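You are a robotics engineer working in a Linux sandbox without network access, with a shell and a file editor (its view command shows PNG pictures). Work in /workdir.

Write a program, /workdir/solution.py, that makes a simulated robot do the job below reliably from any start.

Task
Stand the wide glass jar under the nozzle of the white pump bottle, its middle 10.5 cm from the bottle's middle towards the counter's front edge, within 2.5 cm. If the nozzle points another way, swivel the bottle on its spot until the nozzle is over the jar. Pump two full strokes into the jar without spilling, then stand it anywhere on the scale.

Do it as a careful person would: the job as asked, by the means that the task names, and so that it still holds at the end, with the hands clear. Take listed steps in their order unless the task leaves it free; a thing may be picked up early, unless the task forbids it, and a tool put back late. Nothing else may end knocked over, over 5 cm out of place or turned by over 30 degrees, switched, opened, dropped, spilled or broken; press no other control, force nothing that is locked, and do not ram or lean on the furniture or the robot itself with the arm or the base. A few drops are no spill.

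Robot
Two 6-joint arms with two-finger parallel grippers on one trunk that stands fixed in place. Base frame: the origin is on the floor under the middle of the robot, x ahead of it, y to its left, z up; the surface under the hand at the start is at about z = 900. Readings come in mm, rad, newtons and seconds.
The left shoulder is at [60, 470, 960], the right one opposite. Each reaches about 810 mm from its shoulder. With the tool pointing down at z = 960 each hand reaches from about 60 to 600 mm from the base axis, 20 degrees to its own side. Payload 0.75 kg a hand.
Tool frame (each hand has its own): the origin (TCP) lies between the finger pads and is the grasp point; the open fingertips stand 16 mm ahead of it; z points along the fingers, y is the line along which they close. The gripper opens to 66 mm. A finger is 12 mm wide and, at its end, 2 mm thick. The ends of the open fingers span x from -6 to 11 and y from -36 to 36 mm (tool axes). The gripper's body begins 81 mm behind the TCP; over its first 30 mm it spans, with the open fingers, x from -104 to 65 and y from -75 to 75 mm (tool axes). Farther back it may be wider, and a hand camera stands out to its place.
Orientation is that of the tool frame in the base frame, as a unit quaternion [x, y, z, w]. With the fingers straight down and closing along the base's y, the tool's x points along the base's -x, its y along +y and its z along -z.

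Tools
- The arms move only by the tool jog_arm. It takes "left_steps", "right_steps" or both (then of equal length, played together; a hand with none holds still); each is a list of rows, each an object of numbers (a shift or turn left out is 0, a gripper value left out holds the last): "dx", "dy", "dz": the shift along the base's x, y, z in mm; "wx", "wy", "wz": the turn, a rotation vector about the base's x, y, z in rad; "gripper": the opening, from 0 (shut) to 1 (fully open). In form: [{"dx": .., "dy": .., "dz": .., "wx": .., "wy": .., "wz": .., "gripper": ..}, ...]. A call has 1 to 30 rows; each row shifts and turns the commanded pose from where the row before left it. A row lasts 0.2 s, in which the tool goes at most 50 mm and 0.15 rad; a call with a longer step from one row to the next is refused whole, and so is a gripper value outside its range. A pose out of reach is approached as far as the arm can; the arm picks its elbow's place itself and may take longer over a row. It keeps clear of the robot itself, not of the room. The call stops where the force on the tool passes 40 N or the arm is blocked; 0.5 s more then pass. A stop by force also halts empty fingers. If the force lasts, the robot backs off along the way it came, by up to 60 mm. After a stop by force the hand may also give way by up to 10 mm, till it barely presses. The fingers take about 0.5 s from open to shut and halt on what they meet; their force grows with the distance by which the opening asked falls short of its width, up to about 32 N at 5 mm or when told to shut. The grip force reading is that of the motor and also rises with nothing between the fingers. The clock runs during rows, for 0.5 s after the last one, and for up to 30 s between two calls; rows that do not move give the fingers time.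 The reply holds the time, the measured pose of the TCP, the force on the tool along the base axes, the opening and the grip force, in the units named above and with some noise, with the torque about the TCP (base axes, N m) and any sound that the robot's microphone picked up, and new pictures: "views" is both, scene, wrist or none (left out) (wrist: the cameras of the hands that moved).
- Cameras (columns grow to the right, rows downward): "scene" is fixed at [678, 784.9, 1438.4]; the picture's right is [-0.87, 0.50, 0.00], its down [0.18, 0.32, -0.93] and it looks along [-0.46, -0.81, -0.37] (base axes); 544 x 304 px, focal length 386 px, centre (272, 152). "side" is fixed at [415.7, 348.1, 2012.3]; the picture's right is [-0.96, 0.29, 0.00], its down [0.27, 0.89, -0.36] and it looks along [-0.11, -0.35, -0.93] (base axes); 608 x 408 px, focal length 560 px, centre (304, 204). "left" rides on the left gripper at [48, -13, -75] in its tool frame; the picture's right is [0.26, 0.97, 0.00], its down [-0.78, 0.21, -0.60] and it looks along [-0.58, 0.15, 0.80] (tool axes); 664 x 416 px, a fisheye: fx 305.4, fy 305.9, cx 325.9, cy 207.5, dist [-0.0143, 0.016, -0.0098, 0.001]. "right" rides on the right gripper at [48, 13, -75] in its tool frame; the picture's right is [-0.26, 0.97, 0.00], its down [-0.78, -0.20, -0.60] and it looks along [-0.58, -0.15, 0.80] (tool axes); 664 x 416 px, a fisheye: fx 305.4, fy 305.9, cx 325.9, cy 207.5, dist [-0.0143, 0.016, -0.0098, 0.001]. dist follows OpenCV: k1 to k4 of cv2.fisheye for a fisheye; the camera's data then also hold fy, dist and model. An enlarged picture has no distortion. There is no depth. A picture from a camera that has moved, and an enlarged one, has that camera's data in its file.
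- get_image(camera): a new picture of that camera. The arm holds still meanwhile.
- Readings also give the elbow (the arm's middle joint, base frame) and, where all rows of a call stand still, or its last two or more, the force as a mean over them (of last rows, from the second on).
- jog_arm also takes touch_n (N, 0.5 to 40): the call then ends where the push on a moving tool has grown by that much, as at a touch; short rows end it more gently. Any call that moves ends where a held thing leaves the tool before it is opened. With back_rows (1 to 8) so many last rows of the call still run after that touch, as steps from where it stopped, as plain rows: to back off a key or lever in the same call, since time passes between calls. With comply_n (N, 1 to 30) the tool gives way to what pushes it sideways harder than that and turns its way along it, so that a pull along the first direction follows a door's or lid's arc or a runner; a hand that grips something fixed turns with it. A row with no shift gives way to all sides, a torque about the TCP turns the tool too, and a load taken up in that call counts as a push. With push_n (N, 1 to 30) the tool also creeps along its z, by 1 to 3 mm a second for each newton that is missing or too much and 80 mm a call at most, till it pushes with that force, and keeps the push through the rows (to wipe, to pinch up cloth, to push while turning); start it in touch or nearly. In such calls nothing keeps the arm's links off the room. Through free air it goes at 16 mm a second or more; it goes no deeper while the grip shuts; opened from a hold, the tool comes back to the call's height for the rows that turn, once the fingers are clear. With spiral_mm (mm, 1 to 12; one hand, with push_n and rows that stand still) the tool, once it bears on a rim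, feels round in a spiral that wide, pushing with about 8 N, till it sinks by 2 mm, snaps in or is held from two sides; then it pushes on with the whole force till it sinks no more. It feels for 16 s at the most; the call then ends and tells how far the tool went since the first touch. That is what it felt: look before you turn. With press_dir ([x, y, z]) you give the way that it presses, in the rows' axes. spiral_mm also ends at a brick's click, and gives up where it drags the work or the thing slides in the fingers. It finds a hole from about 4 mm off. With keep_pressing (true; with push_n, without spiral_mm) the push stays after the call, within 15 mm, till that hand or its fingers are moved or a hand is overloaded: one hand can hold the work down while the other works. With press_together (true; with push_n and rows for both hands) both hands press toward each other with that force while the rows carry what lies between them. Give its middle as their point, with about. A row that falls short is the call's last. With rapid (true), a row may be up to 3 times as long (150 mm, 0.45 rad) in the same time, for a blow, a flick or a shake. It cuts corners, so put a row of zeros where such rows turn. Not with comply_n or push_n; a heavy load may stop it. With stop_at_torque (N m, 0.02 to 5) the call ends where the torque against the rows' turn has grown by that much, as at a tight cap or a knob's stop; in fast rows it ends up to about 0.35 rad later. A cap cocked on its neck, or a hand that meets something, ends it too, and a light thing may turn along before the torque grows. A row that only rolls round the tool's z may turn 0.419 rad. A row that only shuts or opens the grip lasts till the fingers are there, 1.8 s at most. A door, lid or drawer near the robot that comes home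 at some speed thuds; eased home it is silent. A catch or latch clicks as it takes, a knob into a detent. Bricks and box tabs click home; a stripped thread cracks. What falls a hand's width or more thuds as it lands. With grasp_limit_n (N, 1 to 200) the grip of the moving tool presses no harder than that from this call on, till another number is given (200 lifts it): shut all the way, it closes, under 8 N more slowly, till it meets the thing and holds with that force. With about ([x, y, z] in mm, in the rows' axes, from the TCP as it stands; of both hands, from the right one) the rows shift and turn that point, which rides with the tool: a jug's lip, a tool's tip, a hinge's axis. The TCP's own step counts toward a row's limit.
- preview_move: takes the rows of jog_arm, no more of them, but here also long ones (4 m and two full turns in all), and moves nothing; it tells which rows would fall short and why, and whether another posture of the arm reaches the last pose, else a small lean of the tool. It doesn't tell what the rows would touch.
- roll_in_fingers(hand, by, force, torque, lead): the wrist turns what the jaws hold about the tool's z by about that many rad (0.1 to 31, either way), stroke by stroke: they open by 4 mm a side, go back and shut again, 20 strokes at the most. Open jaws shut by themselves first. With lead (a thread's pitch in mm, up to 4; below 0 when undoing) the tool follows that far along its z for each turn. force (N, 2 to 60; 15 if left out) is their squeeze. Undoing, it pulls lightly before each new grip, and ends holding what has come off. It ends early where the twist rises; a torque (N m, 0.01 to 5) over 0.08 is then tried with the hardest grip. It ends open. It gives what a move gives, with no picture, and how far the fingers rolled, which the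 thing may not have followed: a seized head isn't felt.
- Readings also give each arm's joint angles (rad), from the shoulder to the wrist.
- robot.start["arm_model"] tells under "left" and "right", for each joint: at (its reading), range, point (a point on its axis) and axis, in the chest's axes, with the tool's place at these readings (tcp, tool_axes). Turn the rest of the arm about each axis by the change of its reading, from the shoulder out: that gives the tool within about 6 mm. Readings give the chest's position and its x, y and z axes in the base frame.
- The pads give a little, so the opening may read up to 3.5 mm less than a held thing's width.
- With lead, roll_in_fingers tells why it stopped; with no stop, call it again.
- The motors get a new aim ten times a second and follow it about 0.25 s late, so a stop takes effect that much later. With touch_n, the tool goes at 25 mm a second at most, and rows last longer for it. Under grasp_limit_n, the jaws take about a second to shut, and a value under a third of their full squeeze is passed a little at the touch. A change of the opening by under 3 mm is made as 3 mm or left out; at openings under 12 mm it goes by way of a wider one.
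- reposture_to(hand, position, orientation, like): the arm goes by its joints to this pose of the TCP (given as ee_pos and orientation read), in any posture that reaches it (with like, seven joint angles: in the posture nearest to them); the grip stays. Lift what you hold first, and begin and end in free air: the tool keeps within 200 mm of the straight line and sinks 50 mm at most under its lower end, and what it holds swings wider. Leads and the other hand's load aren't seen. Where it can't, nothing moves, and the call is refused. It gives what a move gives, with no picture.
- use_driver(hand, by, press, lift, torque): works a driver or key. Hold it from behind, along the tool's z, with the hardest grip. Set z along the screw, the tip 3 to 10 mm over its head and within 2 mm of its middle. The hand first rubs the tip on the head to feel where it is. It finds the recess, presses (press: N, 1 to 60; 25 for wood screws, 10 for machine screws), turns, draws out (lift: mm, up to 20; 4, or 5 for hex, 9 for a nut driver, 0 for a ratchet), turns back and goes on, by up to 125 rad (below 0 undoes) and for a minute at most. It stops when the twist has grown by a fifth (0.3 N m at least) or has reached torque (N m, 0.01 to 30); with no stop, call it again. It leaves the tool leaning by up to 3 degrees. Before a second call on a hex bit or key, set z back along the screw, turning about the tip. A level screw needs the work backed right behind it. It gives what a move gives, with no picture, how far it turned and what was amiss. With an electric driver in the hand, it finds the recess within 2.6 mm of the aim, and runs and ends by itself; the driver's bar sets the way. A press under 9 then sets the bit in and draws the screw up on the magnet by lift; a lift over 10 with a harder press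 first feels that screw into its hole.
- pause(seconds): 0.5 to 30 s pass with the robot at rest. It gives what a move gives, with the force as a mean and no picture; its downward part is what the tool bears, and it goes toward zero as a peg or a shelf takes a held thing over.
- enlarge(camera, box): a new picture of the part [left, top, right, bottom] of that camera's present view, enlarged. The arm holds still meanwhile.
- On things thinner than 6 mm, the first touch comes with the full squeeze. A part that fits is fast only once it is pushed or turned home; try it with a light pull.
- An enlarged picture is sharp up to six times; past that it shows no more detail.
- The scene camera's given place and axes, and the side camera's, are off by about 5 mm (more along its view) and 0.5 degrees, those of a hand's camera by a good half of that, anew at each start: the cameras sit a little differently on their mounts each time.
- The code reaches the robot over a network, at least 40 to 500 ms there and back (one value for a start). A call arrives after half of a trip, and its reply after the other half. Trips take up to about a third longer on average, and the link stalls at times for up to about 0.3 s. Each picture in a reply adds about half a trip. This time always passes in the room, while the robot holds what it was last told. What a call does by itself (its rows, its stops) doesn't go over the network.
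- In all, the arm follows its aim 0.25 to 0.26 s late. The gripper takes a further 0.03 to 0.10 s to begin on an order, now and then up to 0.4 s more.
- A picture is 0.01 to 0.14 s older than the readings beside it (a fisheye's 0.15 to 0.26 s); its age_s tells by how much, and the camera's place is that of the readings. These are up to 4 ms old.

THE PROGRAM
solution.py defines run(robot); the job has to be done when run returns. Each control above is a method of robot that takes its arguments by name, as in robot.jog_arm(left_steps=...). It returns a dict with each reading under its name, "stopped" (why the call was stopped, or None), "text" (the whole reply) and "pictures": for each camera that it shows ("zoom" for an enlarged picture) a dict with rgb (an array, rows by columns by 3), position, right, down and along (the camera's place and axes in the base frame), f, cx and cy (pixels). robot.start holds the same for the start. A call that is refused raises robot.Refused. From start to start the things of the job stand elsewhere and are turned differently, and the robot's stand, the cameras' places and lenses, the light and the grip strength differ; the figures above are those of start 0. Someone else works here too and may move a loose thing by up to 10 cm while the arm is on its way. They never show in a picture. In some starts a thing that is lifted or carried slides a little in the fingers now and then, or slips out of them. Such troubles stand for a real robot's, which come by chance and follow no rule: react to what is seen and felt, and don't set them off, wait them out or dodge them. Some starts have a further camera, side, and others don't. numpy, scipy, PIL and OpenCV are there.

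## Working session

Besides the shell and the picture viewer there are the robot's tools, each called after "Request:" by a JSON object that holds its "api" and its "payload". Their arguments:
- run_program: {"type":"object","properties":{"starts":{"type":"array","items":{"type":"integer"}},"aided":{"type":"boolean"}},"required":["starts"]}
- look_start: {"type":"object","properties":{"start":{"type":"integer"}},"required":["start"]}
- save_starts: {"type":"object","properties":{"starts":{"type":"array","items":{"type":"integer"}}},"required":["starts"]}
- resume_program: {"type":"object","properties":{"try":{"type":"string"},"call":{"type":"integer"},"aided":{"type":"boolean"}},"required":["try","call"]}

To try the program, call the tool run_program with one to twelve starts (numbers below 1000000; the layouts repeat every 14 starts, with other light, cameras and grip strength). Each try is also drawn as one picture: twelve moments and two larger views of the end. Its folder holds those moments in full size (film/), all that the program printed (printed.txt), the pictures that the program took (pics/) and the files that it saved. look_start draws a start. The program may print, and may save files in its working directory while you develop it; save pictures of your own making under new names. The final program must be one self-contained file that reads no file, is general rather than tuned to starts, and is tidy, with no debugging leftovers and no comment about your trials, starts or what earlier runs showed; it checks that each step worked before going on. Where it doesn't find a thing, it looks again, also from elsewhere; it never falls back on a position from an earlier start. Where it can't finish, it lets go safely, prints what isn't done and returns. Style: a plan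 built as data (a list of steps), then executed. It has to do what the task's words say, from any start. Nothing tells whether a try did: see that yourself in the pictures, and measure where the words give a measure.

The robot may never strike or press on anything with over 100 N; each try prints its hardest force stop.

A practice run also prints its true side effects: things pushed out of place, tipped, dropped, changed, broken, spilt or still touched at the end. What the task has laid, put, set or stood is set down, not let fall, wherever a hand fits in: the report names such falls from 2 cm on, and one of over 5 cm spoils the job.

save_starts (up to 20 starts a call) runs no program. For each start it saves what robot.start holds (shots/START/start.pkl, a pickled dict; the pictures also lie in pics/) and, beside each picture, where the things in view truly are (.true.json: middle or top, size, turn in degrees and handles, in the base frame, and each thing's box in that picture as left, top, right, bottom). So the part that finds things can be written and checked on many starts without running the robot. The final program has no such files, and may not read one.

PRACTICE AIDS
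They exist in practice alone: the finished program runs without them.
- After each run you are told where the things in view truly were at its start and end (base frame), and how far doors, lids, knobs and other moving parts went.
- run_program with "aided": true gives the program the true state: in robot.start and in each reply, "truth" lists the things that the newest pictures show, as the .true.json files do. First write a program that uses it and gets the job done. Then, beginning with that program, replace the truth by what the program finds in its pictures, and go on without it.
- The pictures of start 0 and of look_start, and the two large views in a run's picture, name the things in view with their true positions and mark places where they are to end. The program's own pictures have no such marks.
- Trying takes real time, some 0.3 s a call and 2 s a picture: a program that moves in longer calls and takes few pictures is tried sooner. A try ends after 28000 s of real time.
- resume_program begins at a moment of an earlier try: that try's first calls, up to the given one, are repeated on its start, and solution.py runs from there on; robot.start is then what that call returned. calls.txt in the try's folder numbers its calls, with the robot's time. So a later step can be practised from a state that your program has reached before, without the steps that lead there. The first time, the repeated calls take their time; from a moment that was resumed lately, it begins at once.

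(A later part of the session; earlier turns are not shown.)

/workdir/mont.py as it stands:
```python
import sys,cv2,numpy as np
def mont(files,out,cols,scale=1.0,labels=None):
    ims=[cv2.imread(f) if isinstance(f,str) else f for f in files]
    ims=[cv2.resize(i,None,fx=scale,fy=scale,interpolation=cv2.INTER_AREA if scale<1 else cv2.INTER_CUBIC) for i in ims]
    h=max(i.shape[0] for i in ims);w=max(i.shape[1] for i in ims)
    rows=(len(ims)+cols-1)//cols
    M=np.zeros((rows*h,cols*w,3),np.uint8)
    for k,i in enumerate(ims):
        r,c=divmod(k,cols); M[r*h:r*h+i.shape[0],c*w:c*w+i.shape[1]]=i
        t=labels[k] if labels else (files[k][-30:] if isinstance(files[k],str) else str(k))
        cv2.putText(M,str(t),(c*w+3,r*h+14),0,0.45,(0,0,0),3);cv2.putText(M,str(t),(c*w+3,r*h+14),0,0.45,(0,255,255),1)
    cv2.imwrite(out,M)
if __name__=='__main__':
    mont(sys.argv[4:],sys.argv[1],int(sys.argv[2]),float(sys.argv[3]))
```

```bash
cd /workdir && cat mk.sh && wc -l src/*.py && cat src/a.py
```

```text
#!/bin/bash
cd /workdir; cat src/a.py src/s.py src/b.py src/d.py "$@" > solution.py; python3 -m pyflakes solution.py 2>/dev/null; python3 -c "import ast;ast.parse(open('solution.py').read())"; wc -l solution.py
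  278 src/a.py
  171 src/b.py
  239 src/d.py
   91 src/s.py
  779 total
"""Stand the jar under the pump's nozzle, pump two strokes into it and stand it on the scale.

Lengths are in mm and angles in rad, in the base frame. A pose is [x, y, z, lean about x, lean about y, yaw].
"""
from collections import namedtuple
from itertools import product

import cv2
import numpy as np
from scipy import ndimage, optimize
from scipy.spatial.transform import Rotation

UP = np.array([0.0, 0.0, 1.0])
FLAT = np.array([1.0, 1.0, 0.0])
DEGREE = np.pi / 180

COUNTER_Z = 900.0
JAR_RADIUS, JAR_HEIGHT, RIM_RADIUS = 42.0, 115.0, 36.5
BOTTLE_RADIUS, COLLAR_HEIGHT, HEAD_HEIGHT = 47.0, 177.0, 226.0
SPOUT_LENGTH, SPOUT_HEIGHT, STROKE = 95.0, 216.0, 20.0
SCALE_HALF, SCALE_HEIGHT, PAN_OFFSET = np.array([110.0, 85.0]), 18.0, 18.0
JAR_PROFILE = [(0, 1), (41.5, 1), (42, 91), (38, 102), (38, 115), (35.5, 115), (35.5, 102)]
PUMP_PROFILE = [(41, 146), (16, 170), (16, 183), (5, 183), (5, 210), (15.5, 210), (15.5, 221), (12, 226), (0, 226)]
BOTTLE_PROFILE = [(0, 0), (47, 0), (47, 132)] + PUMP_PROFILE
SCALE_CORNERS = [(110, -73), (110, 73), (98, 85), (-98, 85), (-110, 73), (-110, -73), (-98, -85), (98, -85), (110, -73)]


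class Trouble(Exception):
    """A step did not go as it should."""


def unit(v):
    return v / (np.linalg.norm(v, axis=-1, keepdims=True) + 1e-9)


def level(heading):
    return np.array([np.cos(heading), np.sin(heading), 0.0])


def bearing(v):
    return np.arctan2(v[1], v[0])


def apart(a, b):
    """Distance as seen from above."""
    return np.linalg.norm(a[..., :2] - b[..., :2], axis=-1)


def wrap(angle):
    return (angle + np.pi) % (2 * np.pi) - np.pi


def turned(rotvec):
    return Rotation.from_rotvec(rotvec).as_matrix()


def lattice(xs, ys, zs, yaws=0.0):
    """All upright poses with these coordinates, indexed by x, y, z and yaw."""
    return np.stack(np.meshgrid(xs, ys, zs, 0.0, 0.0, yaws, indexing="ij"), -1)[:, :, :, 0, 0]


# ---------------------------------------------------------------- outlines in pictures

LIGHT, WARMTH, GREEN, SEEN = range(4)


class View:
    """A picture as colour cues that can be read off at points in the room."""

    def __init__(self, camera, picture, hidden=()):
        self.camera, self.picture = camera, picture
        self.eye = np.array(picture["position"], float)
        self.axes = np.column_stack([picture[k] for k in ("right", "down", "along")])
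        self.on_hand = bool(hidden)
        self.fisheye = picture.get("model") == "fisheye"
        r, g, b = np.moveaxis(np.log(picture["rgb"].astype(np.float32) + 8), 2, 0)
        seen = np.ones(g.shape, np.float32)
        if self.fisheye:
            rows, cols = np.indices(g.shape)
            seen[np.hypot(cols - picture["cx"], rows - picture["cy"]) > 1.06 * picture["f"]] = 0
        for solid in hidden:
            cv2.fillConvexPoly(seen, cv2.convexHull(self.pixels(solid).astype(np.int32)), 0)
        light = (r + g + b) / 3
        light -= np.percentile(light[seen > 0], 80)
        self.cues = np.dstack([light, r - b, 1.5 * g - r - 0.5 * b, seen]).astype(np.float32)
        self.blurred = {}

    def pixels(self, points):
        p = self.picture
        x, y, z = np.moveaxis(((points - self.eye) @ self.axes).astype(np.float32), -1, 0)
        if self.fisheye:
            off = np.hypot(x, y) + 1e-6
            angle = np.minimum(np.arctan2(off, z), 1.5)
            gain = angle * np.polyval([*p["dist"][::-1], 1], angle ** 2) / off
        else:
            gain = 1 / np.maximum(z, 1)
        cols, rows = p["cx"] + p["f"] * gain * x, p["cy"] + p.get("fy", p["f"]) * gain * y
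        return np.stack([cols - 0.5, rows - 0.5], -1).astype(np.float32)

    def pixel_size(self, point):
        return np.linalg.norm(point - self.eye) / self.picture["f"]

    def sample(self, points, blur):
        blur = round(max(0.6, blur), 1)
        if blur not in self.blurred:
            self.blurred[blur] = cv2.GaussianBlur(self.cues, (0, 0), blur)
        return cv2.remap(self.blurred[blur], self.pixels(points), None, cv2.INTER_LINEAR)


class Turned:
    """Outline of a solid of revolution with a profile of (radius, height) corners."""

    def __init__(self, profile, spacing):
        corners = np.array(profile, float)
        along = np.diff(corners, axis=0)
        lengths = np.linalg.norm(along, axis=1)
        normals = unit(along[:, ::-1] * [1, -1])
        flanks, rings = [], []
        for start, step, length, normal in zip(corners, along, lengths, normals):
            n = int(np.ceil(length / spacing))
            if normal[0] > 0.1:
                flanks += [[*(start + step * (i + 0.5) / n), *normal, length / n, side] for i in range(n) for side in (-1, 1)]
        for corner, before, after in zip(corners[1:], normals, normals[1:]):
            n = int(np.ceil(2 * np.pi * corner[0] / spacing))
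            if before[0] * after[1] > before[1] * after[0]:
                rings += [[*corner, *before, *after, 2 * np.pi * corner[0] / n, 2 * np.pi * i / n] for i in range(n)]
        self.flanks, self.rings = np.array(flanks).T, np.array(rings).T

    def outline(self, eyes):
        """Points, outward normals and apparent lengths, for eyes (n, 3) in the solid's own frame."""
        far, high = np.hypot(eyes[:, :1], eyes[:, 1:2]) + 1e-6, eyes[:, 2:]
        r, z, nr, nz, length, side = self.flanks
        cos = (nr * r + nz * (z - high)) / (nr * far)
        flank = r, z, nr, nz, side * np.arccos(np.clip(cos, -1, 1)), -nz, 0, nr, length * (abs(cos) < 1)
        r, z, nr, nz, mr, mz, length, turn = self.rings
        out, up = far * np.cos(turn) - r, high - z
        a, b = nr * out + nz * up, mr * out + mz * up
        ring = r, z, abs(b) * nr + abs(a) * mr, abs(b) * nz + abs(a) * mz, turn, 0, 1, 0, length * (a * b < 0)
        both = [np.hstack(pair) for pair in zip(np.broadcast_arrays(*flank), np.broadcast_arrays(*ring))]
        r, z, nr, nz, turn, tr, tt, tz, length = (v[:, both[-1].any(axis=0)] for v in both)
        turn = turn + np.arctan2(eyes[:, 1:2], eyes[:, :1])
        c, s = np.cos(turn), np.sin(turn)
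        points = np.stack([r * c, r * s, z], -1)
        across = np.cross(np.stack([tr * c - tt * s, tr * s + tt * c, tz], -1), unit(points - eyes[:, None]))
        outward = np.sign(np.sum(across * np.stack([nr * c, nr * s, nz], -1), -1, keepdims=True))
        return points, outward * unit(across), length * np.linalg.norm(across, axis=-1)


class Slab:
    """Outline of a flat thing whose corners run anticlockwise."""

    def __init__(self, corners, thickness, spacing):
        corners = np.array([(x, y, 0.0) for x, y in corners])
        points, tangents = [], []
        for start, step in zip(corners, np.diff(corners, axis=0)):
            n = int(np.ceil(np.linalg.norm(step) / spacing))
            points += [start + step * (i + 0.5) / n for i in range(n)]
            tangents += [step / n] * n
        self.points, self.tangents, self.thickness = np.array(points), np.array(tangents), thickness

    def outline(self, eyes):
        averted = np.cross(self.tangents, eyes[:, None] - self.points)[..., 2:] > 0
        points = self.points + averted * self.thickness * UP
        across = np.cross(self.tangents, unit(eyes[:, None] - points))
        return points, unit(across), np.linalg.norm(across, axis=-1)


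class Rod:
    """Outline of a thin round bar."""

    def __init__(self, start, end, radius, count):
        self.points = np.tile(np.linspace(start, end, count), (2, 1))
        self.tangents = np.repeat([np.subtract(end, start), np.subtract(start, end)], count, axis=0)
        self.radius = radius

    def outline(self, eyes):
        normals = unit(np.cross(self.tangents, eyes[:, None] - self.points))
        return self.points + self.radius * normals, normals, np.ones(normals.shape[:2])


def tinted_glass(inside, outside):
    step = inside - outside
    glassy = (abs(step[..., LIGHT] + 0.2) < 0.55) & (abs(step[..., WARMTH]) < 0.4) & (inside[..., LIGHT] > -1.4)
    return glassy * (0.55 * np.tanh(step[..., GREEN] / 0.03) - 0.45 * np.tanh(step[..., LIGHT] / 0.12))


def white_body(inside, outside):
    step = inside - outside
    white = np.clip((0.6 - inside[..., WARMTH]) / 0.2, 0, 1) * (inside[..., LIGHT] > -1.0)
    return white * np.tanh(np.hypot(np.minimum(step[..., WARMTH], 0) / 0.35, step[..., LIGHT] / 0.4)) - 0.3 * (1 - white)


def white_line(inside, outside):
    step = inside - outside
    white = (inside[..., WARMTH] < 0.55) & (inside[..., LIGHT] > -0.7)
    return white * np.tanh(np.maximum(-step[..., WARMTH] / 0.3, 0) + np.maximum(step[..., LIGHT] / 0.25, 0))


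def pale_edge(inside, outside):
    step = inside - outside
    return (inside[..., LIGHT] > -1.2) * np.tanh(np.hypot(step[..., WARMTH] / 0.2, step[..., LIGHT] / 0.15))


def grey_on_wood(inside, outside):
    return np.where(inside[..., WARMTH] < 0.5, np.tanh((outside - inside)[..., WARMTH] / 0.3), -0.5)


def wood_on_grey(inside, outside):
    return grey_on_wood(outside, inside)


class Model:
    """A shape, the evidence for it across its outline, the height it leans about and the score that counts as seen."""

    def __init__(self, name, shape, evidence, pivot, enough):
        self.name, self.shape, self.evidence, self.pivot, self.enough = name, shape, evidence, pivot * UP, enough

    def outline(self, view, poses):
        axes = turned(poses[:, 3:] * FLAT) @ turned(poses[:, 3:] * UP)
        feet = poses[:, :3] + self.pivot - axes @ self.pivot
        points, normals, weights = self.shape.outline(np.einsum("ni,nij->nj", view.eye - feet, axes))
        return feet[:, None] + points @ axes.transpose(0, 2, 1), normals @ axes.transpose(0, 2, 1), weights

    def score(self, view, poses, slack):
        """The mean evidence along the outline at each pose, read slack mm to either side of it."""
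        flat = poses.reshape(-1, 6)
        scores = []
        for part in np.array_split(flat, len(flat) // 1500 + 1):
            points, normals, weights = self.outline(view, part)
            pixel = view.pixel_size(part[:, :3].mean(0) + self.pivot)
            reach = max(slack, 1.3 * pixel)
            inside, outside = (view.sample(points + side * reach * normals, 0.5 * reach / pixel) for side in (-1, 1))
            seen = weights * (np.minimum(inside[..., SEEN], outside[..., SEEN]) > 0.9)
            scores.append(np.sum(seen * self.evidence(inside, outside), 1) / (0.65 * seen.sum(1) + 0.35 * weights.sum(1) + 1e-6))
        return np.concatenate(scores).reshape(poses.shape[:-1])


JAR = Model("jar", Turned(JAR_PROFILE, 9), tinted_glass, JAR_HEIGHT, 0.33)
BOTTLE = Model("bottle", Turned(BOTTLE_PROFILE, 9), white_body, 113, 0.42)
SPOUT = Model("nozzle", Rod((22, 0, SPOUT_HEIGHT), (93, 0, SPOUT_HEIGHT), 3.7, 16), white_line, 113, 0.6)
PUMP = Model("pump head", Turned([(44, 138)] + PUMP_PROFILE, 4), pale_edge, SPOUT_HEIGHT, 0.4)
SCALE = Model("scale", Slab(SCALE_CORNERS, SCALE_HEIGHT, 15), grey_on_wood, SCALE_HEIGHT / 2, 0.38)
EDGE = Model("counter's front edge", Slab([(0, -400), (0, 400)], 0, 12), wood_on_grey, 0, 0.25)


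def refine(merit, guess, spread, slacks, count):
    """Cross-entropy search for the best merit(candidates, slack) while the slack shrinks."""
    noise = np.random.default_rng(0)
    best, free = np.array(guess, float), np.flatnonzero(spread)
    cov = np.diag(np.array(spread, float)[free] ** 2)
    for slack in slacks:
        candidates = np.tile(best, (count, 1))
        candidates[1:, free] += noise.multivariate_normal(np.zeros(len(free)), cov, count - 1)
        elite = candidates[np.argsort(-merit(candidates, slack))[:count // 10]]
        best = elite[:count // 25].mean(0)
        off = (elite - best)[:, free]
        cov = 0.25 * cov + 0.9 * off.T @ off / len(off)
    return best


def fit(model, view, candidates, expected, doubt):
    """The pose that fits best near the candidates, or None where the view doesn't show the thing there.

    doubt tells how far each part of the pose may stray from the expected one; 0 keeps that part fixed.
    """
    doubt = np.array(doubt, float)

    def merit(poses, slack):
        return model.score(view, poses, slack) - 0.006 * np.sum(((poses - expected) / np.where(doubt, doubt, np.inf)) ** 2, -1)

    candidates = candidates.reshape(-1, 6)
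    guess = candidates[np.argmax(merit(candidates, 4))]
    spread = np.minimum(doubt, [5, 5, 5, 0.08, 0.08, 0.08])
    if view.on_hand:
        pose = refine(merit, guess, spread, [4, 4, 3, 3, 2, 2, 1.5, 1.5, 1, 1, 1, 1], 200)
    else:
        pose = refine(merit, guess, spread, [4, 3, 2, 2, 1], 150)
    return pose if model.score(view, pose, 1) >= model.enough else None
```

```bash
cd /workdir && cat src/s.py src/b.py
```

```text
# ---------------------------------------------------------------- where the things are

def sight(model, views, step, yaws=0.0, support=None):
    """Finds the place on the counter where all views together show the thing best; gives its pose in each view."""
    poses = lattice(np.arange(230, 720, step), np.arange(-420, 421, step), COUNTER_Z, yaws)
    if support:
        poses[..., 2] = support(poses)
    scores = [model.score(view, poses, step / 2) for view in views]
    margins = [int((55 if view.on_hand else 32) / step) for view in views]
    total = sum(ndimage.maximum_filter(score, (2 * m + 1, 2 * m + 1, 1, 1)).clip(0) ** 2 for score, m in zip(scores, margins))
    x, y, _, yaw = np.unravel_index(np.argmax(total), total.shape)
    fits = {}
    for view, score, m in zip(views, scores, margins):
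        near = np.s_[max(x - m, 0):x + m + 1, max(y - m, 0):y + m + 1, 0, yaw]
        guess = poses[near].reshape(-1, 6)[np.argmax(score[near])]
        askew = [15, 3 * DEGREE, 3 * DEGREE] if view.on_hand else [0, 0, 0]
        fits[view] = fit(model, view, guess, guess, [40, 40, *askew, np.ptp(yaws)])
    fits = {view: pose for view, pose in fits.items() if pose is not None}
    if len(fits) < 2:
        raise Trouble(f"the {model.name} is not to be seen")
    return fits


def reconcile(views, sightings):
    """The places of several things, from their poses in views that each sit a little off as a whole."""
    rows = []
    for thing, fits in enumerate(sightings):
        for view, pose in fits.items():
            ray = unit(pose[:3] - view.eye)
            along = unit(ray[:2])
            across_doubt, along_doubt = view.pixel_size(pose[:3]) * np.array([3, 8] if view.on_hand else [1, 1]) / [1, -ray[2]]
            weights = np.array([along[::-1] * [-1, 1] / across_doubt, along / along_doubt])
            rows.append((thing, len(sightings) + views.index(view), weights, pose[:2]))

    def misfit(unknowns):
        found = unknowns.reshape(-1, 2)
        return np.ravel([[w @ (found[thing] + found[view] - seen), w @ found[view] / 5] for thing, view, w, seen in rows])

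    guess = [np.median(list(fits.values()), axis=0)[:2] for fits in sightings] + [np.zeros(2)] * len(views)
    return optimize.least_squares(misfit, np.ravel(guess), loss="soft_l1").x.reshape(-1, 2)[:len(sightings)]


def best_yaw(model, yaws, curves):
    """The yaw at which the views' scores agree best."""
    best = np.argmax(ndimage.gaussian_filter1d(np.sum(np.clip(curves, 0, 1) ** 2, 0), 1.5, mode="wrap"))
    if np.take(curves, range(best - 2, best + 3), axis=1, mode="wrap").max() < model.enough:
        raise Trouble(f"the {model.name} is not to be seen")
    return yaws[best]


class Survey:
    """The feet of the jar, the bottle and the scale, and the ways that the nozzle and the counter's front face."""

    def __init__(self, views):
        scales = sight(SCALE, views, 16, np.arange(-90, 90, 15) * DEGREE)
        yaw = np.angle(sum(np.exp(2j * pose[5]) for pose in scales.values())) / 2
        self.scale_axes = turned(yaw * UP)
        self.scale = np.append(reconcile(views, [scales]), COUNTER_Z)
        bottles = sight(BOTTLE, views, 10)
        jars = sight(JAR, views, 10, support=lambda poses: self.support(poses[..., :3], 0))
        self.sightings = {JAR: jars, BOTTLE: bottles, SCALE: scales}
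        places = reconcile(views, list(self.sightings.values()))
        self.jar, self.bottle, self.scale = (np.append(place, COUNTER_Z) for place in places)
        self.jar[2] = self.support(self.jar, 0)
        self.pan = self.scale + PAN_OFFSET * self.scale_axes[:, 0] + SCALE_HEIGHT * UP

        yaws = np.arange(0, 360, 3) * DEGREE
        self.nozzle = best_yaw(SPOUT, yaws, [SPOUT.score(view, lattice(0, 0, 0, yaws) + pose, 1).ravel() for view, pose in bottles.items()])
        yaws = np.arange(150, 210) * DEGREE
        edges = lattice(np.arange(130, 420, 6), 0, COUNTER_Z, yaws)
        self.front = best_yaw(EDGE, yaws, [EDGE.score(view, edges, 4).max(0).ravel() for view in views])

    def support(self, places, margin):
        """The height of what lies under the places, with the scale taken as larger by the margin."""
        over_scale = np.all(abs((places - self.scale) @ self.scale_axes)[..., :2] < SCALE_HALF + margin, -1)
        return COUNTER_Z + SCALE_HEIGHT * over_scale

    def bottle_points(self):
        """Points on the bottle and its spout, for the hand to keep clear of."""
        rings = [(BOTTLE_RADIUS, z) for z in (100, 116)] + BOTTLE_PROFILE[2:]
        body = [r * level(a) + z * UP for (r, z), a in product(rings, np.arange(0, 360, 15) * DEGREE)]
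        spout = [r * level(self.nozzle) + (SPOUT_HEIGHT + z) * UP for r, z in product(np.linspace(20, SPOUT_LENGTH + 4, 9), (4, -12))]
        return self.bottle + np.array(body + spout)

    def confirm(self, model, views):
        """Makes sure that new pictures from the same cameras show the thing where it was."""
        poses = {view.camera: pose for view, pose in self.sightings[model].items()}
        if not any(model.score(view, poses[view.camera], 2) >= model.enough for view in views if view.camera in poses):
            raise Trouble(f"the {model.name} is not where it was")


# ---------------------------------------------------------------- the arms

FULLY_OPEN, WRIST_TO_TOOL, EASY_STRETCH = 66.0, 200.0, 575.0
JOINT_PLAY, SHOULDER_PLAY_PER_MM = np.array([0.25, 0.6, 1.35, 0.45, 0.55, 0.45]) * DEGREE, 0.0042 * DEGREE
HAND_BOXES = np.array([
    [(-16, -32, -20), (16, 32, 16)], [(-27, -46, -72), (30, 46, -20)], [(-20, -75, -97), (30, 75, -72)],
    [(30, -38, -100), (65, 38, -65)], [(-113, -26, -137), (-45, 26, -96)], [(-45, -45, -200), (45, 45, -97)],
])
FINGER_EDGE = np.array([[16.4, 15, -20], [8.4, 0.3, 16.5], [-1.9, 0.1, 16.5], [-15.4, 4, -20]])
FINGER_PARTS = [
    [(8.5, 0, 16.5), (-2, 0, 16.5), (-16, 4, -20), (22, 4, -20), (17, 15, -20), (-12, 15, -20)],
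    [(-16, 4, -20), (22, 4, -20), (22, 20, -25), (-16, 20, -25), (-27, 6, -46), (30, 6, -46), (30, 26, -46), (-27, 26, -46)],
    [(-27, 6, -46), (30, 6, -46), (30, 26, -46), (-27, 26, -46), (-20, 7, -70), (20, 7, -70), (20, 27, -70), (-20, 27, -70)],
]


def finger(points, side, width):
    return (np.array(points, float) + [0, width / 2, 0]) * [1, side, 1]


def mount_error(view, place, axes, width):
    """How far the fingers appear from where the hand camera's data put them, in tool axes."""
    share = (np.arange(8)[:, None, None] + 0.5) / 8
    corners = [finger(FINGER_EDGE, side, width) for side in (-1, 1)]
    points = np.vstack([(c[:-1] + share * np.diff(c, axis=0)).reshape(-1, 3) for c in corners])
    along = np.vstack([np.tile(np.diff(c, axis=0), (8, 1)) * side for c, side in zip(corners, (-1, 1))])
    outward = unit(np.cross(along, (view.eye - place) @ axes - points))

    def merit(shifts, slack):
        inside, outside = (view.sample(place + (points + shifts[:, None] + side * slack * outward) @ axes.T, 1.7 * slack)
                           for side in (-1, 1))
        return np.tanh((np.exp(outside) - np.exp(inside))[..., LIGHT] / 0.6).mean(1)

    return refine(merit, np.zeros(3), [3, 3, 3], [3, 2, 1.5, 1, 1, 0.7, 0.5, 0.5], 250)


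def tool_axes(heading, pitch):
    """The tool's axes when it points along heading, tipped down by pitch, and closes level."""
    return Rotation.from_euler("ZY", [heading, np.pi / 2 + pitch]).as_matrix()


def clearance(place, axes, obstacles):
    """The least distance from the hand to the obstacles' points."""
    local = ((obstacles - place) @ axes)[:, None]
    return np.linalg.norm(local - np.clip(local, HAND_BOXES[:, 0], HAND_BOXES[:, 1]), axis=-1).min()


def twist(start, end):
    """The shift and turn from one (place, axes) of the tool to another."""
    return np.r_[end[0] - start[0], Rotation.from_matrix(end[1] @ start[1].T).as_rotvec()]


def moved(start, by):
    return start[0] + by[:3], turned(by[3:]) @ start[1]


def row_count(by, pace):
    return int(max(np.linalg.norm(by[:3]), 330 * np.linalg.norm(by[3:])) / pace) + 1


class Arm:
    """One arm with soft joints that stick: each follows its command only once that leads by enough.

    aim is the commanded pose, counted so that a joint leads by 0 while it turns forward and by minus
    its play while it turns back.
    """

    def __init__(self, robot, name, side):
        self.robot, self.name, self.side = robot, name, side
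        self.model = {key: np.array(value) for key, value in robot.start["arm_model"][name].items()}
        self.joints = np.flatnonzero(self.model["axis"].any(axis=1))
        self.shoulder = self.model["point"][1] + robot.start["chest position"]
        self.read(robot.start)
        self.aim = self.pose
        self.mount = mount_error(View(name, robot.start["pictures"][name]), *self.pose, self.width)

    def read(self, reply):
        self.place = np.array(reply[f"{self.name}_ee_pos"], float)
        self.axes = Rotation.from_quat(reply[f"{self.name}_orientation"]).as_matrix()
        self.pose = self.place, self.axes
        self.angles = np.array(reply[f"{self.name}_joint angles"], float)[self.joints]
        self.force = np.array(reply[f"{self.name}_contact_force"], float)
        self.width = reply[f"{self.name}_width"]

    def linkage(self, angles):
        """The Jacobian at these joint angles, and each joint's play, which at the shoulder grows with the reach."""
        points, axes = np.vstack([self.model["point"][self.joints], self.model["tcp"]]), self.model["axis"][self.joints]
        for i, change in enumerate(angles - self.model["at"][self.joints]):
            turn = turned(change * axes[i])
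            points[i:], axes[i:] = points[i] + (points[i:] - points[i]) @ turn.T, axes[i:] @ turn.T
        play = JOINT_PLAY + SHOULDER_PLAY_PER_MM * apart(points[4], points[1]) * (np.arange(6) == 1)
        return np.hstack([np.cross(axes, points[-1] - points[:-1]), axes]).T, play

    def jog(self, rows):
        for first in range(0, len(rows), 30):
            reply = self.robot.jog_arm(**{f"{self.name}_steps": rows[first:first + 30]})
            self.read(reply)
            if reply["stopped"]:
                self.aim = self.pose
                raise Trouble(f"the {self.name} arm {reply['stopped']}")

    def command(self, aims, pace):
        """Takes the commanded pose through the aims, by no more than pace mm a row."""
        rows = []
        for aim in aims:
            by, self.aim = twist(self.aim, aim), aim
            count = row_count(by, pace)
            rows += [dict(zip(("dx", "dy", "dz", "wx", "wy", "wz"), (by / count).tolist()))] * count
        self.jog(rows)

    def press(self, by, pace):
        self.command([moved(self.aim, by)], pace)

    def relax(self):
        """Brings the command to where no joint pushes either way."""
        jacobian, play = self.linkage(self.angles)
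        self.command([moved(self.pose, jacobian @ (-play / 2))], 10)

    def move(self, place, axes, pace):
        """Moves straight to the pose, taking up each joint's play before it has to turn."""
        start, first, way = self.pose, self.angles, twist(self.pose, (place, axes))
        count = row_count(way, pace)
        jacobian, play = self.linkage(first)
        angles, lead, aims = first, np.linalg.solve(jacobian, twist(start, self.aim)), []
        for done in range(count + 1):
            jacobian, play = self.linkage(angles)
            rates = np.linalg.solve(jacobian, way)
            sense = np.sign(rates) * (abs(rates) > 0.15 * DEGREE)
            middle = np.where(sense, 0.75 * sense, 0) - 0.5
            free = np.where(sense, 0.25, 0.5)
            lead = np.clip(lead, (middle - free) * play, (middle + free) * play)
            aims.append(moved(moved(start, way * done / count), jacobian @ lead))
            angles = angles + rates / count
        self.command(aims, max(pace + 5, 15))
        jacobian, play = self.linkage(self.angles)
        turning = sense * (self.angles - first) > 0.3 * DEGREE
        lead = np.where(turning, -play * (sense < 0), np.linalg.solve(jacobian, twist(self.pose, self.aim)))
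        self.aim = moved(self.pose, jacobian @ lead)

    def go(self, place, axes, pace, within):
        """Moves to the pose and makes up for the miss."""
        for _ in range(3):
            self.move(place, axes, pace)
            pace = min(pace, 8)
            if np.linalg.norm(place - self.place) < within:
                break

    def grip(self, width):
        self.jog([{"gripper": width / FULLY_OPEN}] + [{"dz": 0}] * 3)

    def view(self):
        picture = dict(self.robot.get_image(camera=self.name)["pictures"][self.name])
        picture["position"] = picture["position"] - self.axes @ self.mount
        fingers = [finger(part, side, self.width) for part, side in product(FINGER_PARTS, (-1, 1))]
        return View(self.name, picture, [self.place + part @ self.axes.T for part in fingers])

    def stretch(self, place, axes):
        """How far the wrist is from the shoulder at this pose of the tool."""
        return np.linalg.norm(place - WRIST_TO_TOOL * axes[:, 2] - self.shoulder)

    def look_out(self, focus):
        """Draws the open hand back and up, to where its camera overlooks the focus."""
        heading = bearing(focus - self.shoulder)
        reach = np.clip(apart(focus, self.shoulder) - 280, 200, 370)
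        place, axes = self.shoulder + reach * level(heading) + 300 * UP, tool_axes(heading, 66 * DEGREE)
        if np.linalg.norm(place - self.place) > 40:
            self.go(place, axes, 35, 40)
        if self.width < FULLY_OPEN - 5:
            self.grip(FULLY_OPEN)
```

```bash
cd /workdir && cat src/d.py; cat dev/harness.py; cat dev/lib.py
```

```text
def look_closely(arm, model, expected, wide, doubt):
    """The thing's pose in the hand's own camera, which shares the errors of the arm's readings."""
    steps = np.arange(-wide, wide + 1, 5)
    candidates = lattice(steps, steps, np.arange(-15, 16, 5)) + expected
    pose = fit(model, arm.view(), candidates, expected * [1, 1, 1, 0, 0, 0], doubt)
    if pose is None or np.linalg.norm((pose - expected)[:3]) > wide + 6:
        raise Trouble(f"the {model.name} is not where it was")
    return pose


# ---------------------------------------------------------------- carrying the jar

PINCH_OPENING, PINCH_CANT, HELD_WIDTH = 40.0, 14 * DEGREE, (2.0, 10.0)
LIFT, BERTH = 15.0, 145.0


class Pinch:
    """The jar is wider than the jaws, so it is held by its rim: on the given side, with one finger inside."""

    def __init__(self, arm, side, pitch):
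        self.arm, self.side, self.pitch = arm, side, pitch

    def pose(self, foot, lean=np.eye(3), up=0, back=0):
        shoulder = self.arm.shoulder
        heading = bearing(foot - shoulder) + self.side * np.arcsin(RIM_RADIUS / apart(foot, shoulder))
        ahead = level(heading)
        place = foot + JAR_HEIGHT * UP + lean @ (self.side * RIM_RADIUS * np.cross(UP, ahead) + 4 * UP - 5 * ahead)
        return place + up * UP - back * ahead, lean @ turned(self.side * PINCH_CANT * ahead) @ tool_axes(heading, self.pitch)

    def awkwardness(self, feet, obstacles):
        """Grows as the hand nears the obstacles, the arm straightens, or the hand leaves the side that faces the robot."""
        poses = [self.pose(foot, up=up, back=back) for foot in feet for up, back in ((0, 0), (40, 0), (50, 70))]
        tight = max(13 - min(clearance(*pose, obstacles) for pose in poses), 0)
        stretch = max(self.arm.stretch(*self.pose(foot, up=LIFT)) for foot in feet)
        outer = self.side == self.arm.side
        return 8 * tight + stretch + 4 * max(stretch - EASY_STRETCH, 0) + 20 * outer - 4 * self.pitch / DEGREE

    def holds(self):
        return HELD_WIDTH[0] < self.arm.width < HELD_WIDTH[1]

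    def take(self, foot):
        """Closes in on the jar by the hand's camera and grips it; gives its foot and lean as the arm's readings have them."""
        arm, doubt = self.arm, [50, 50, 12, 5 * DEGREE, 5 * DEGREE, 0]
        arm.go(*self.pose(foot, up=60, back=min(125, apart(foot, arm.shoulder) - 290)), 30, 10)
        arm.grip(PINCH_OPENING)
        jar = look_closely(arm, JAR, np.append(foot, np.zeros(3)), 30, doubt)
        arm.go(*self.pose(jar[:3], turned(jar[3:]), up=35, back=10), 15, 10)
        jar = look_closely(arm, JAR, jar, 15, doubt)
        arm.go(*self.pose(jar[:3], turned(jar[3:])), 6, 2.5, leg=20)
        look_closely(arm, JAR, jar, 15, doubt)
        arm.grip(0)
        if not self.holds():
            raise Trouble("the fingers missed the jar's rim")
        return jar[:3], turned(jar[3:])

    def set_down(self, height):
        """Lowers the hand to the height at which the jar should stand, and on until it sinks no more."""
        arm = self.arm
        arm.shift((height - arm.place[2] - 6) * UP, 4)
        for _ in range(8):
            before = arm.place[2]
            arm.shift(-6 * UP, 3)
            if before - arm.place[2] < 2:
                break
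        arm.shift(8 * UP, 8)

    def let_go(self):
        arm = self.arm
        arm.grip(PINCH_OPENING)
        arm.go(arm.place + 40 * UP, arm.axes, 8, 8)
        arm.shift(30 * UP - 80 * unit(arm.axes[:, 2] * FLAT), 20)


def way_round(bottle, start, goal):
    """Places from start to goal that give the bottle a wide berth in between."""
    angles = bearing(start - bottle) + np.array([0, wrap(bearing(goal - bottle) - bearing(start - bottle))])
    shares = np.linspace(0, 1, int(apart(start, goal) / 60) + 2)[1:-1]
    radii = np.interp(shares, [0, 1], [apart(start, bottle), apart(goal, bottle)]).clip(BERTH)
    return [bottle + r * level(a) for r, a in zip(radii, np.interp(shares, [0, 1], angles))] + [goal]


def carry(job, goal):
    scene = job.scene
    pinches = [Pinch(*choice) for choice in product(job.arms, (-1, 1), (45 * DEGREE, 40 * DEGREE))]
    pinch = min(pinches, key=lambda pinch: pinch.awkwardness((scene.jar, goal), scene.bottle_points()))
    arm, way = pinch.arm, way_round(scene.bottle, scene.jar, goal)
    height = scene.support(np.array([scene.jar] + way), JAR_RADIUS + 20).max() + LIFT
    try:
        foot, lean = pinch.take(scene.jar)
        bias, hand_over_jar = foot - scene.jar, arm.place - scene.jar
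        try:
            arm.go(arm.place + LIFT * UP, arm.axes, 6, 5)
            for place in way:
                arm.go(*pinch.pose(place * FLAT + height * UP + bias, lean), 12, 5 if place is goal else 15)
        finally:
            if pinch.holds():
                pinch.set_down(scene.support(arm.place - hand_over_jar, 0) + hand_over_jar[2])
    finally:
        pinch.let_go()
    job.focus = (goal + scene.bottle) / 2


# ---------------------------------------------------------------- working the pump

PRESS_PITCH, PRESS_OPENING, PRESS_STAGE, FIRM_PRESS = 18 * DEGREE, 8.0, 10.0, 34.0


def stroke(arm, touch, ahead):
    """Presses the head down from above the height of touch and lets it up again; gives how deep it went.

    The soft arm has to be sent far beyond the head. Part of each stage swings about the shoulder,
    the more the harder the hand is pulled sideways, so that the bottle is not dragged.
    """
    top, axes, across = arm.place, arm.axes, np.cross(UP, ahead)
    shifted, swung, depths = np.zeros(3), np.zeros(3), []
    try:
        for _ in range(20):
            share = np.clip(arm.force @ ahead / 15, 0, 1)
            stage = PRESS_STAGE if np.linalg.norm(arm.force) < FIRM_PRESS - 4 else PRESS_STAGE / 2
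            lever = top + shifted - arm.shoulder
            swing = share * stage / (lever @ ahead) * across
            shift = np.cross(swing, lever) - (1 - share) * stage * UP
            arm.shift(shift, 5, swing)
            shifted, swung = shifted + shift, swung + swing
            depths.append(touch - arm.place[2])
            stalled = len(depths) > 2 and depths[-1] - depths[-3] < 1.5 and depths[-1] > STROKE - 6
            firm = np.linalg.norm(arm.force) > FIRM_PRESS and depths[-1] > STROKE
            if stalled or firm or depths[-1] > STROKE + 12:
                break
        arm.shift(-shifted, 8, -swung)
    except Trouble as trouble:
        print(trouble)
    arm.go(arm.place * FLAT + top[2] * UP, axes, 8, 6)
    return max(depths, default=0)


def pump(job):
    scene = job.scene
    arm = min(job.arms, key=lambda arm: apart(arm.shoulder, scene.bottle))
    heading = bearing(scene.bottle - arm.shoulder)
    ahead, across, axes = level(heading), level(heading + np.pi / 2), tool_axes(heading, PRESS_PITCH)
    on_head = (HEAD_HEIGHT + 13) * UP - 6 * ahead
    head = np.append(scene.bottle, np.zeros(3))
    arm.grip(PRESS_OPENING)
    try:
        for up, back, pace, wide, doubt in ((-5, 150, 25, 30, 12), (22, 60, 10, 15, 5), (18, 0, 10, 15, 5)):
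            arm.go(head[:3] + on_head + up * UP - back * ahead, axes, pace, 8)
            head = look_closely(arm, PUMP, head, wide, [doubt] * 3 + [3 * DEGREE, 3 * DEGREE, 0])
        touch = head[:3] + on_head
        while job.strokes < STROKES:
            for _ in range(2):
                if abs((touch - arm.place) @ across) > 2:
                    arm.shift((touch - arm.place) @ across * across, 5)
            views = job.views(but=arm.name)
            scene.confirm(JAR, views)
            scene.confirm(BOTTLE, views)
            depth = stroke(arm, touch[2], ahead)
            if abs(depth - STROKE) > 7:
                raise Trouble(f"the hand sank by {depth:.0f} mm, which is not a full stroke")
            job.strokes += 1
            job.robot.pause(seconds=1.5)
    finally:
        arm.shift(40 * UP - 110 * ahead, 20)


def swivel(job):
    raise Trouble("no swivel yet")


# ---------------------------------------------------------------- the job

JAR_FROM_BOTTLE, STROKES = 103.0, 2
MIDDLE = np.array([430.0, 0.0, COUNTER_Z])
OTHER_FOCI = [MIDDLE + shift for shift in ([0, 0, 0], [-60, -200, 0], [-60, 200, 0], [130, 0, 0])]


class Job:
    def __init__(self, robot):
        self.robot, self.arms = robot, [Arm(robot, "left", 1), Arm(robot, "right", -1)]
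        self.fixed_cameras = [name for name in ("scene", "side") if name in robot.start["pictures"]]
        self.focus, self.scene, self.strokes = MIDDLE, None, 0

    def views(self, but=None):
        fixed = [View(name, self.robot.get_image(camera=name)["pictures"][name]) for name in self.fixed_cameras]
        return fixed + [arm.view() for arm in self.arms if arm.name != but]

    def survey(self):
        """Takes the hands clear and finds everything afresh, from other places too if need be."""
        for focus in [self.focus] + OTHER_FOCI:
            try:
                for arm in self.arms:
                    arm.look_out(focus)
                self.scene = Survey(self.views())
                return True
            except Trouble as trouble:
                print(f"Looking again: {trouble}.")
        return False

    def filling_place(self):
        return self.scene.bottle + JAR_FROM_BOTTLE * level(self.scene.front)

    def is_pumped(self):
        return self.strokes >= STROKES

    def jar_is_placed(self):
        return self.is_pumped() or apart(self.scene.jar, self.filling_place()) < 13

    def nozzle_is_over_jar(self):
        return self.is_pumped() or apart(self.scene.jar, self.scene.bottle + SPOUT_LENGTH * level(self.scene.nozzle)) < 25

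    def jar_is_on_scale(self):
        return apart(self.scene.jar, self.scene.pan) < 30 and self.is_pumped()


Step = namedtuple("Step", "name do is_done tries")
PLAN = [
    Step("stand the jar in front of the bottle", lambda job: carry(job, job.filling_place()), Job.jar_is_placed, 9),
    Step("swivel the nozzle over the jar", swivel, Job.nozzle_is_over_jar, 8),
    Step("pump two full strokes", pump, Job.is_pumped, 4),
    Step("stand the jar on the scale", lambda job: carry(job, job.scene.pan), Job.jar_is_on_scale, 9),
]


def run(robot):
    """Looks, does the first step of the plan that isn't done, and looks again."""
    job, tried, undone = Job(robot), [], PLAN
    while job.survey():
        undone = [step for step in PLAN if not step.is_done(job)]
        if not undone or tried.count(undone[0]) == undone[0].tries:
            break
        tried.append(undone[0])
        print(f"Next: {undone[0].name}.")
        try:
            undone[0].do(job)
        except (Trouble, robot.Refused) as trouble:
            print(f"That did not work: {trouble}.")
    print(f"Not done: {'; '.join(step.name for step in undone)}." if undone else "The job is done.")


# ======== dev harness ========
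import pickle as _pickle
np.set_printoptions(suppress=True,precision=1,linewidth=200)
class Spy:
    def __init__(s,robot):
        s._r=robot; s.start=robot.start; s.Refused=robot.Refused; s.log=[('start',{},robot.start)]; s.tag=''; s.T={}
        s._truth(robot.start)
    def _truth(s,r):
        for t in r.get('truth') or []: s.T[t['name']]=t
    def __getattr__(s,n):
        f=getattr(s._r,n)
        def call(**k):
            r=f(**k); s.log.append((s.tag+':'+n,k,r)); s._truth(r); return r
        return call
    def save(s): _pickle.dump(s.log,open('log.pkl','wb'))
    def jar(s): return np.array(s.T['rinsing jar']['centre'])-[0,0,57]
    def tilt(s): return s.T['rinsing jar'].get('tilt')
    def bottle(s): return np.array([*s.T['pouring medium pump']['handles'][0][:2],900])
    def nozzle(s): P=s.T['pouring medium pump']; return np.degrees(bearing(np.array(P['centre'])-P['handles'][0]))%360
    def pan(s): return np.array(s.T['kitchen scale pan']['top'])
R=None; OUT=[]; _print=print
def note(*a): OUT.append(' '.join(str(x) for x in a))
def print(*a): note(*a)
def _wrap(owner,name,after=None,tag=None):
    f=owner[name] if isinstance(owner,dict) else getattr(owner,name)
    def g(*a,**k):
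        old=R.tag; n=len(R.log)
        if tag: R.tag=tag
        try: r=f(*a,**k)
        finally: R.tag=old
        if after and R.T: after(r,n,*a,**k)
        return r
    if isinstance(owner,dict): owner[name]=g
    else: setattr(owner,name,g)
def _survey(r,n,job):
    if not r: return
    S=job.scene; note(f'  survey#{len(R.log)} jar',R.jar(),'tilt',R.tilt(),'bottle',R.bottle()[:2],'J-B true',(R.jar()-R.bottle())[:2],'seen',(S.jar-S.bottle)[:2],'J-pan true',(R.jar()-R.pan())[:2],'seen',(S.jar-S.pan)[:2],'nozzle %.0f/%.0f front %.0f'%(np.degrees(S.nozzle),R.nozzle(),np.degrees(S.front)),[len(f) for f in S.sightings.values()])
def _fit(p,n,model,view,c,e,d):
    if R.tag not in('survey',):
        t=R.jar() if model is JAR else R.bottle()
        note(f'    fit#{len(R.log)}',model.name,'None' if p is None else f'{model.score(view,p,1):.2f} err {p[:3]-t} lean {np.degrees(p[3:5])} moved {(p-e)[:3]}')
def _stroke(r,n,arm,touch,ahead):
    rows=[]
    for t,k,x in R.log[n:]:
        P=[q for q in x.get('truth') or [] if q['name']=='pouring medium pump']; F=np.array(x[arm.name+'_contact_force'])
        rows.append(f"{touch-x[arm.name+'_ee_pos'][2]:.1f}/{P[0]['now'] if P else '?'}/{np.linalg.norm(F):.0f}")
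    note('    stroke %.1f:'%r,' '.join(rows),'bottle',R.bottle()[:2])
_wrap(Job,'survey',_survey,'survey'); _wrap(globals(),'fit',_fit); _wrap(globals(),'stroke',_stroke,'stroke')
_wrap(Pinch,'take',lambda r,n,p,f:note('    took',p.arm.name,p.side,round(p.pitch/DEGREE),'w',p.arm.width,R.jar(),R.tilt(),'hand-jar',p.arm.place-R.jar()),'take')
def _down(r,n,p,h):
    hs=[]
    for t,k,x in R.log[:n][::-1]:
        if t.startswith('take'): break
        hs+=[f"{q['foot_top_z'][0]-900:.0f}/{q['tilt']}" for q in x.get('truth') or [] if q['name']=='rinsing jar']
    note('    down',' '.join(hs[::-1]),'z',np.array([x[p.arm.name+'_ee_pos'][2]-h for t,k,x in R.log[n:]]),R.jar(),R.tilt(),'w',p.arm.width)
_wrap(Pinch,'set_down',_down,'down'); _wrap(Pinch,'let_go',None,'letgo')
_run=run
def run(robot):
    global R
    R=Spy(robot)
    try: (globals().get('_main') or _run)(R)
    finally:
        R.save(); open('notes.txt','w').write('\n'.join(OUT)+'\n'); _print(OUT[-1])
import sys,os,glob,pickle,json,time
sys.path.insert(0,'/workdir'); sys.path.insert(0,'/workdir/dev')
for _f in os.environ.get('SRC','a,s,b').split(','): exec(open(f'/workdir/src/{_f}.py').read())
from mont import mont
np.set_printoptions(suppress=True,precision=1,linewidth=220)
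def load(run): return pickle.load(open(sorted(glob.glob(f'/workdir/runs/{run}/log.pkl'))[0],'rb'))
def bgr(p): return np.ascontiguousarray(p['rgb'][:,:,::-1])
def drawfit(im,v,M,pose,col=(0,255,0)):
    P,N,W=M.outline(v,np.array(pose,float)[None])
    for u in v.pixels(P[0][W[0]>0]):
        if np.all(np.abs(u)<5000): cv2.circle(im,(int(round(u[0])),int(round(u[1]))),1,col,-1)
def replay(run):
    """yields (index, tag, camera, View, truth dict) for each picture"""
    L=load(run); T={}; S=L[0][2]; st={}
    class Fake: start=S
    arms={n:Arm(Fake,n,s) for n,s in(('left',1),('right',-1))}
    for i,(tag,k,r) in enumerate(L):
        for t in r.get('truth') or []: T[t['name']]=t
        if 'left_ee_pos' in r and r.get('left_ee_pos') is not None:
            for a in arms.values(): a.read(r)
        for c,p in (r.get('pictures') or {}).items():
            if c in arms:
                class F2:
                    def get_image(camera): return {'pictures':{camera:p}}
                arms[c].robot=F2; v=arms[c].view()
            else: v=View(c,p)
            yield i,tag.split(':')[0],c,v,dict(T)
def facts(T):
    return dict(jar=np.array(T['rinsing jar']['centre'])-[0,0,57],bottle=np.array([*T['pouring medium pump']['handles'][0][:2],900]),
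                scale=np.array([*T['kitchen scale']['centre'][:2],900]),edge=T['supply counter']['top'][0]-230 if 'supply counter' in T else 260)
def surveys(run):
    """groups of views by survey tag"""
    out=[]; cur={}; fixed={}; last=None
    for i,tag,c,v,T in replay(run):
        if tag=='start':
            if c in('side','scene'): fixed[c]=v
            continue
        if tag not in('first','placed','pumped','final'): continue
        if cur and (tag!=last or c in cur): out.append((last,cur,F)); cur={}
        cur[c]=v; last=tag; F=facts(T)
    if cur: out.append((last,cur,F))
    if 'side' not in out[0][1]: out[0][1].update(fixed)
    return out
```

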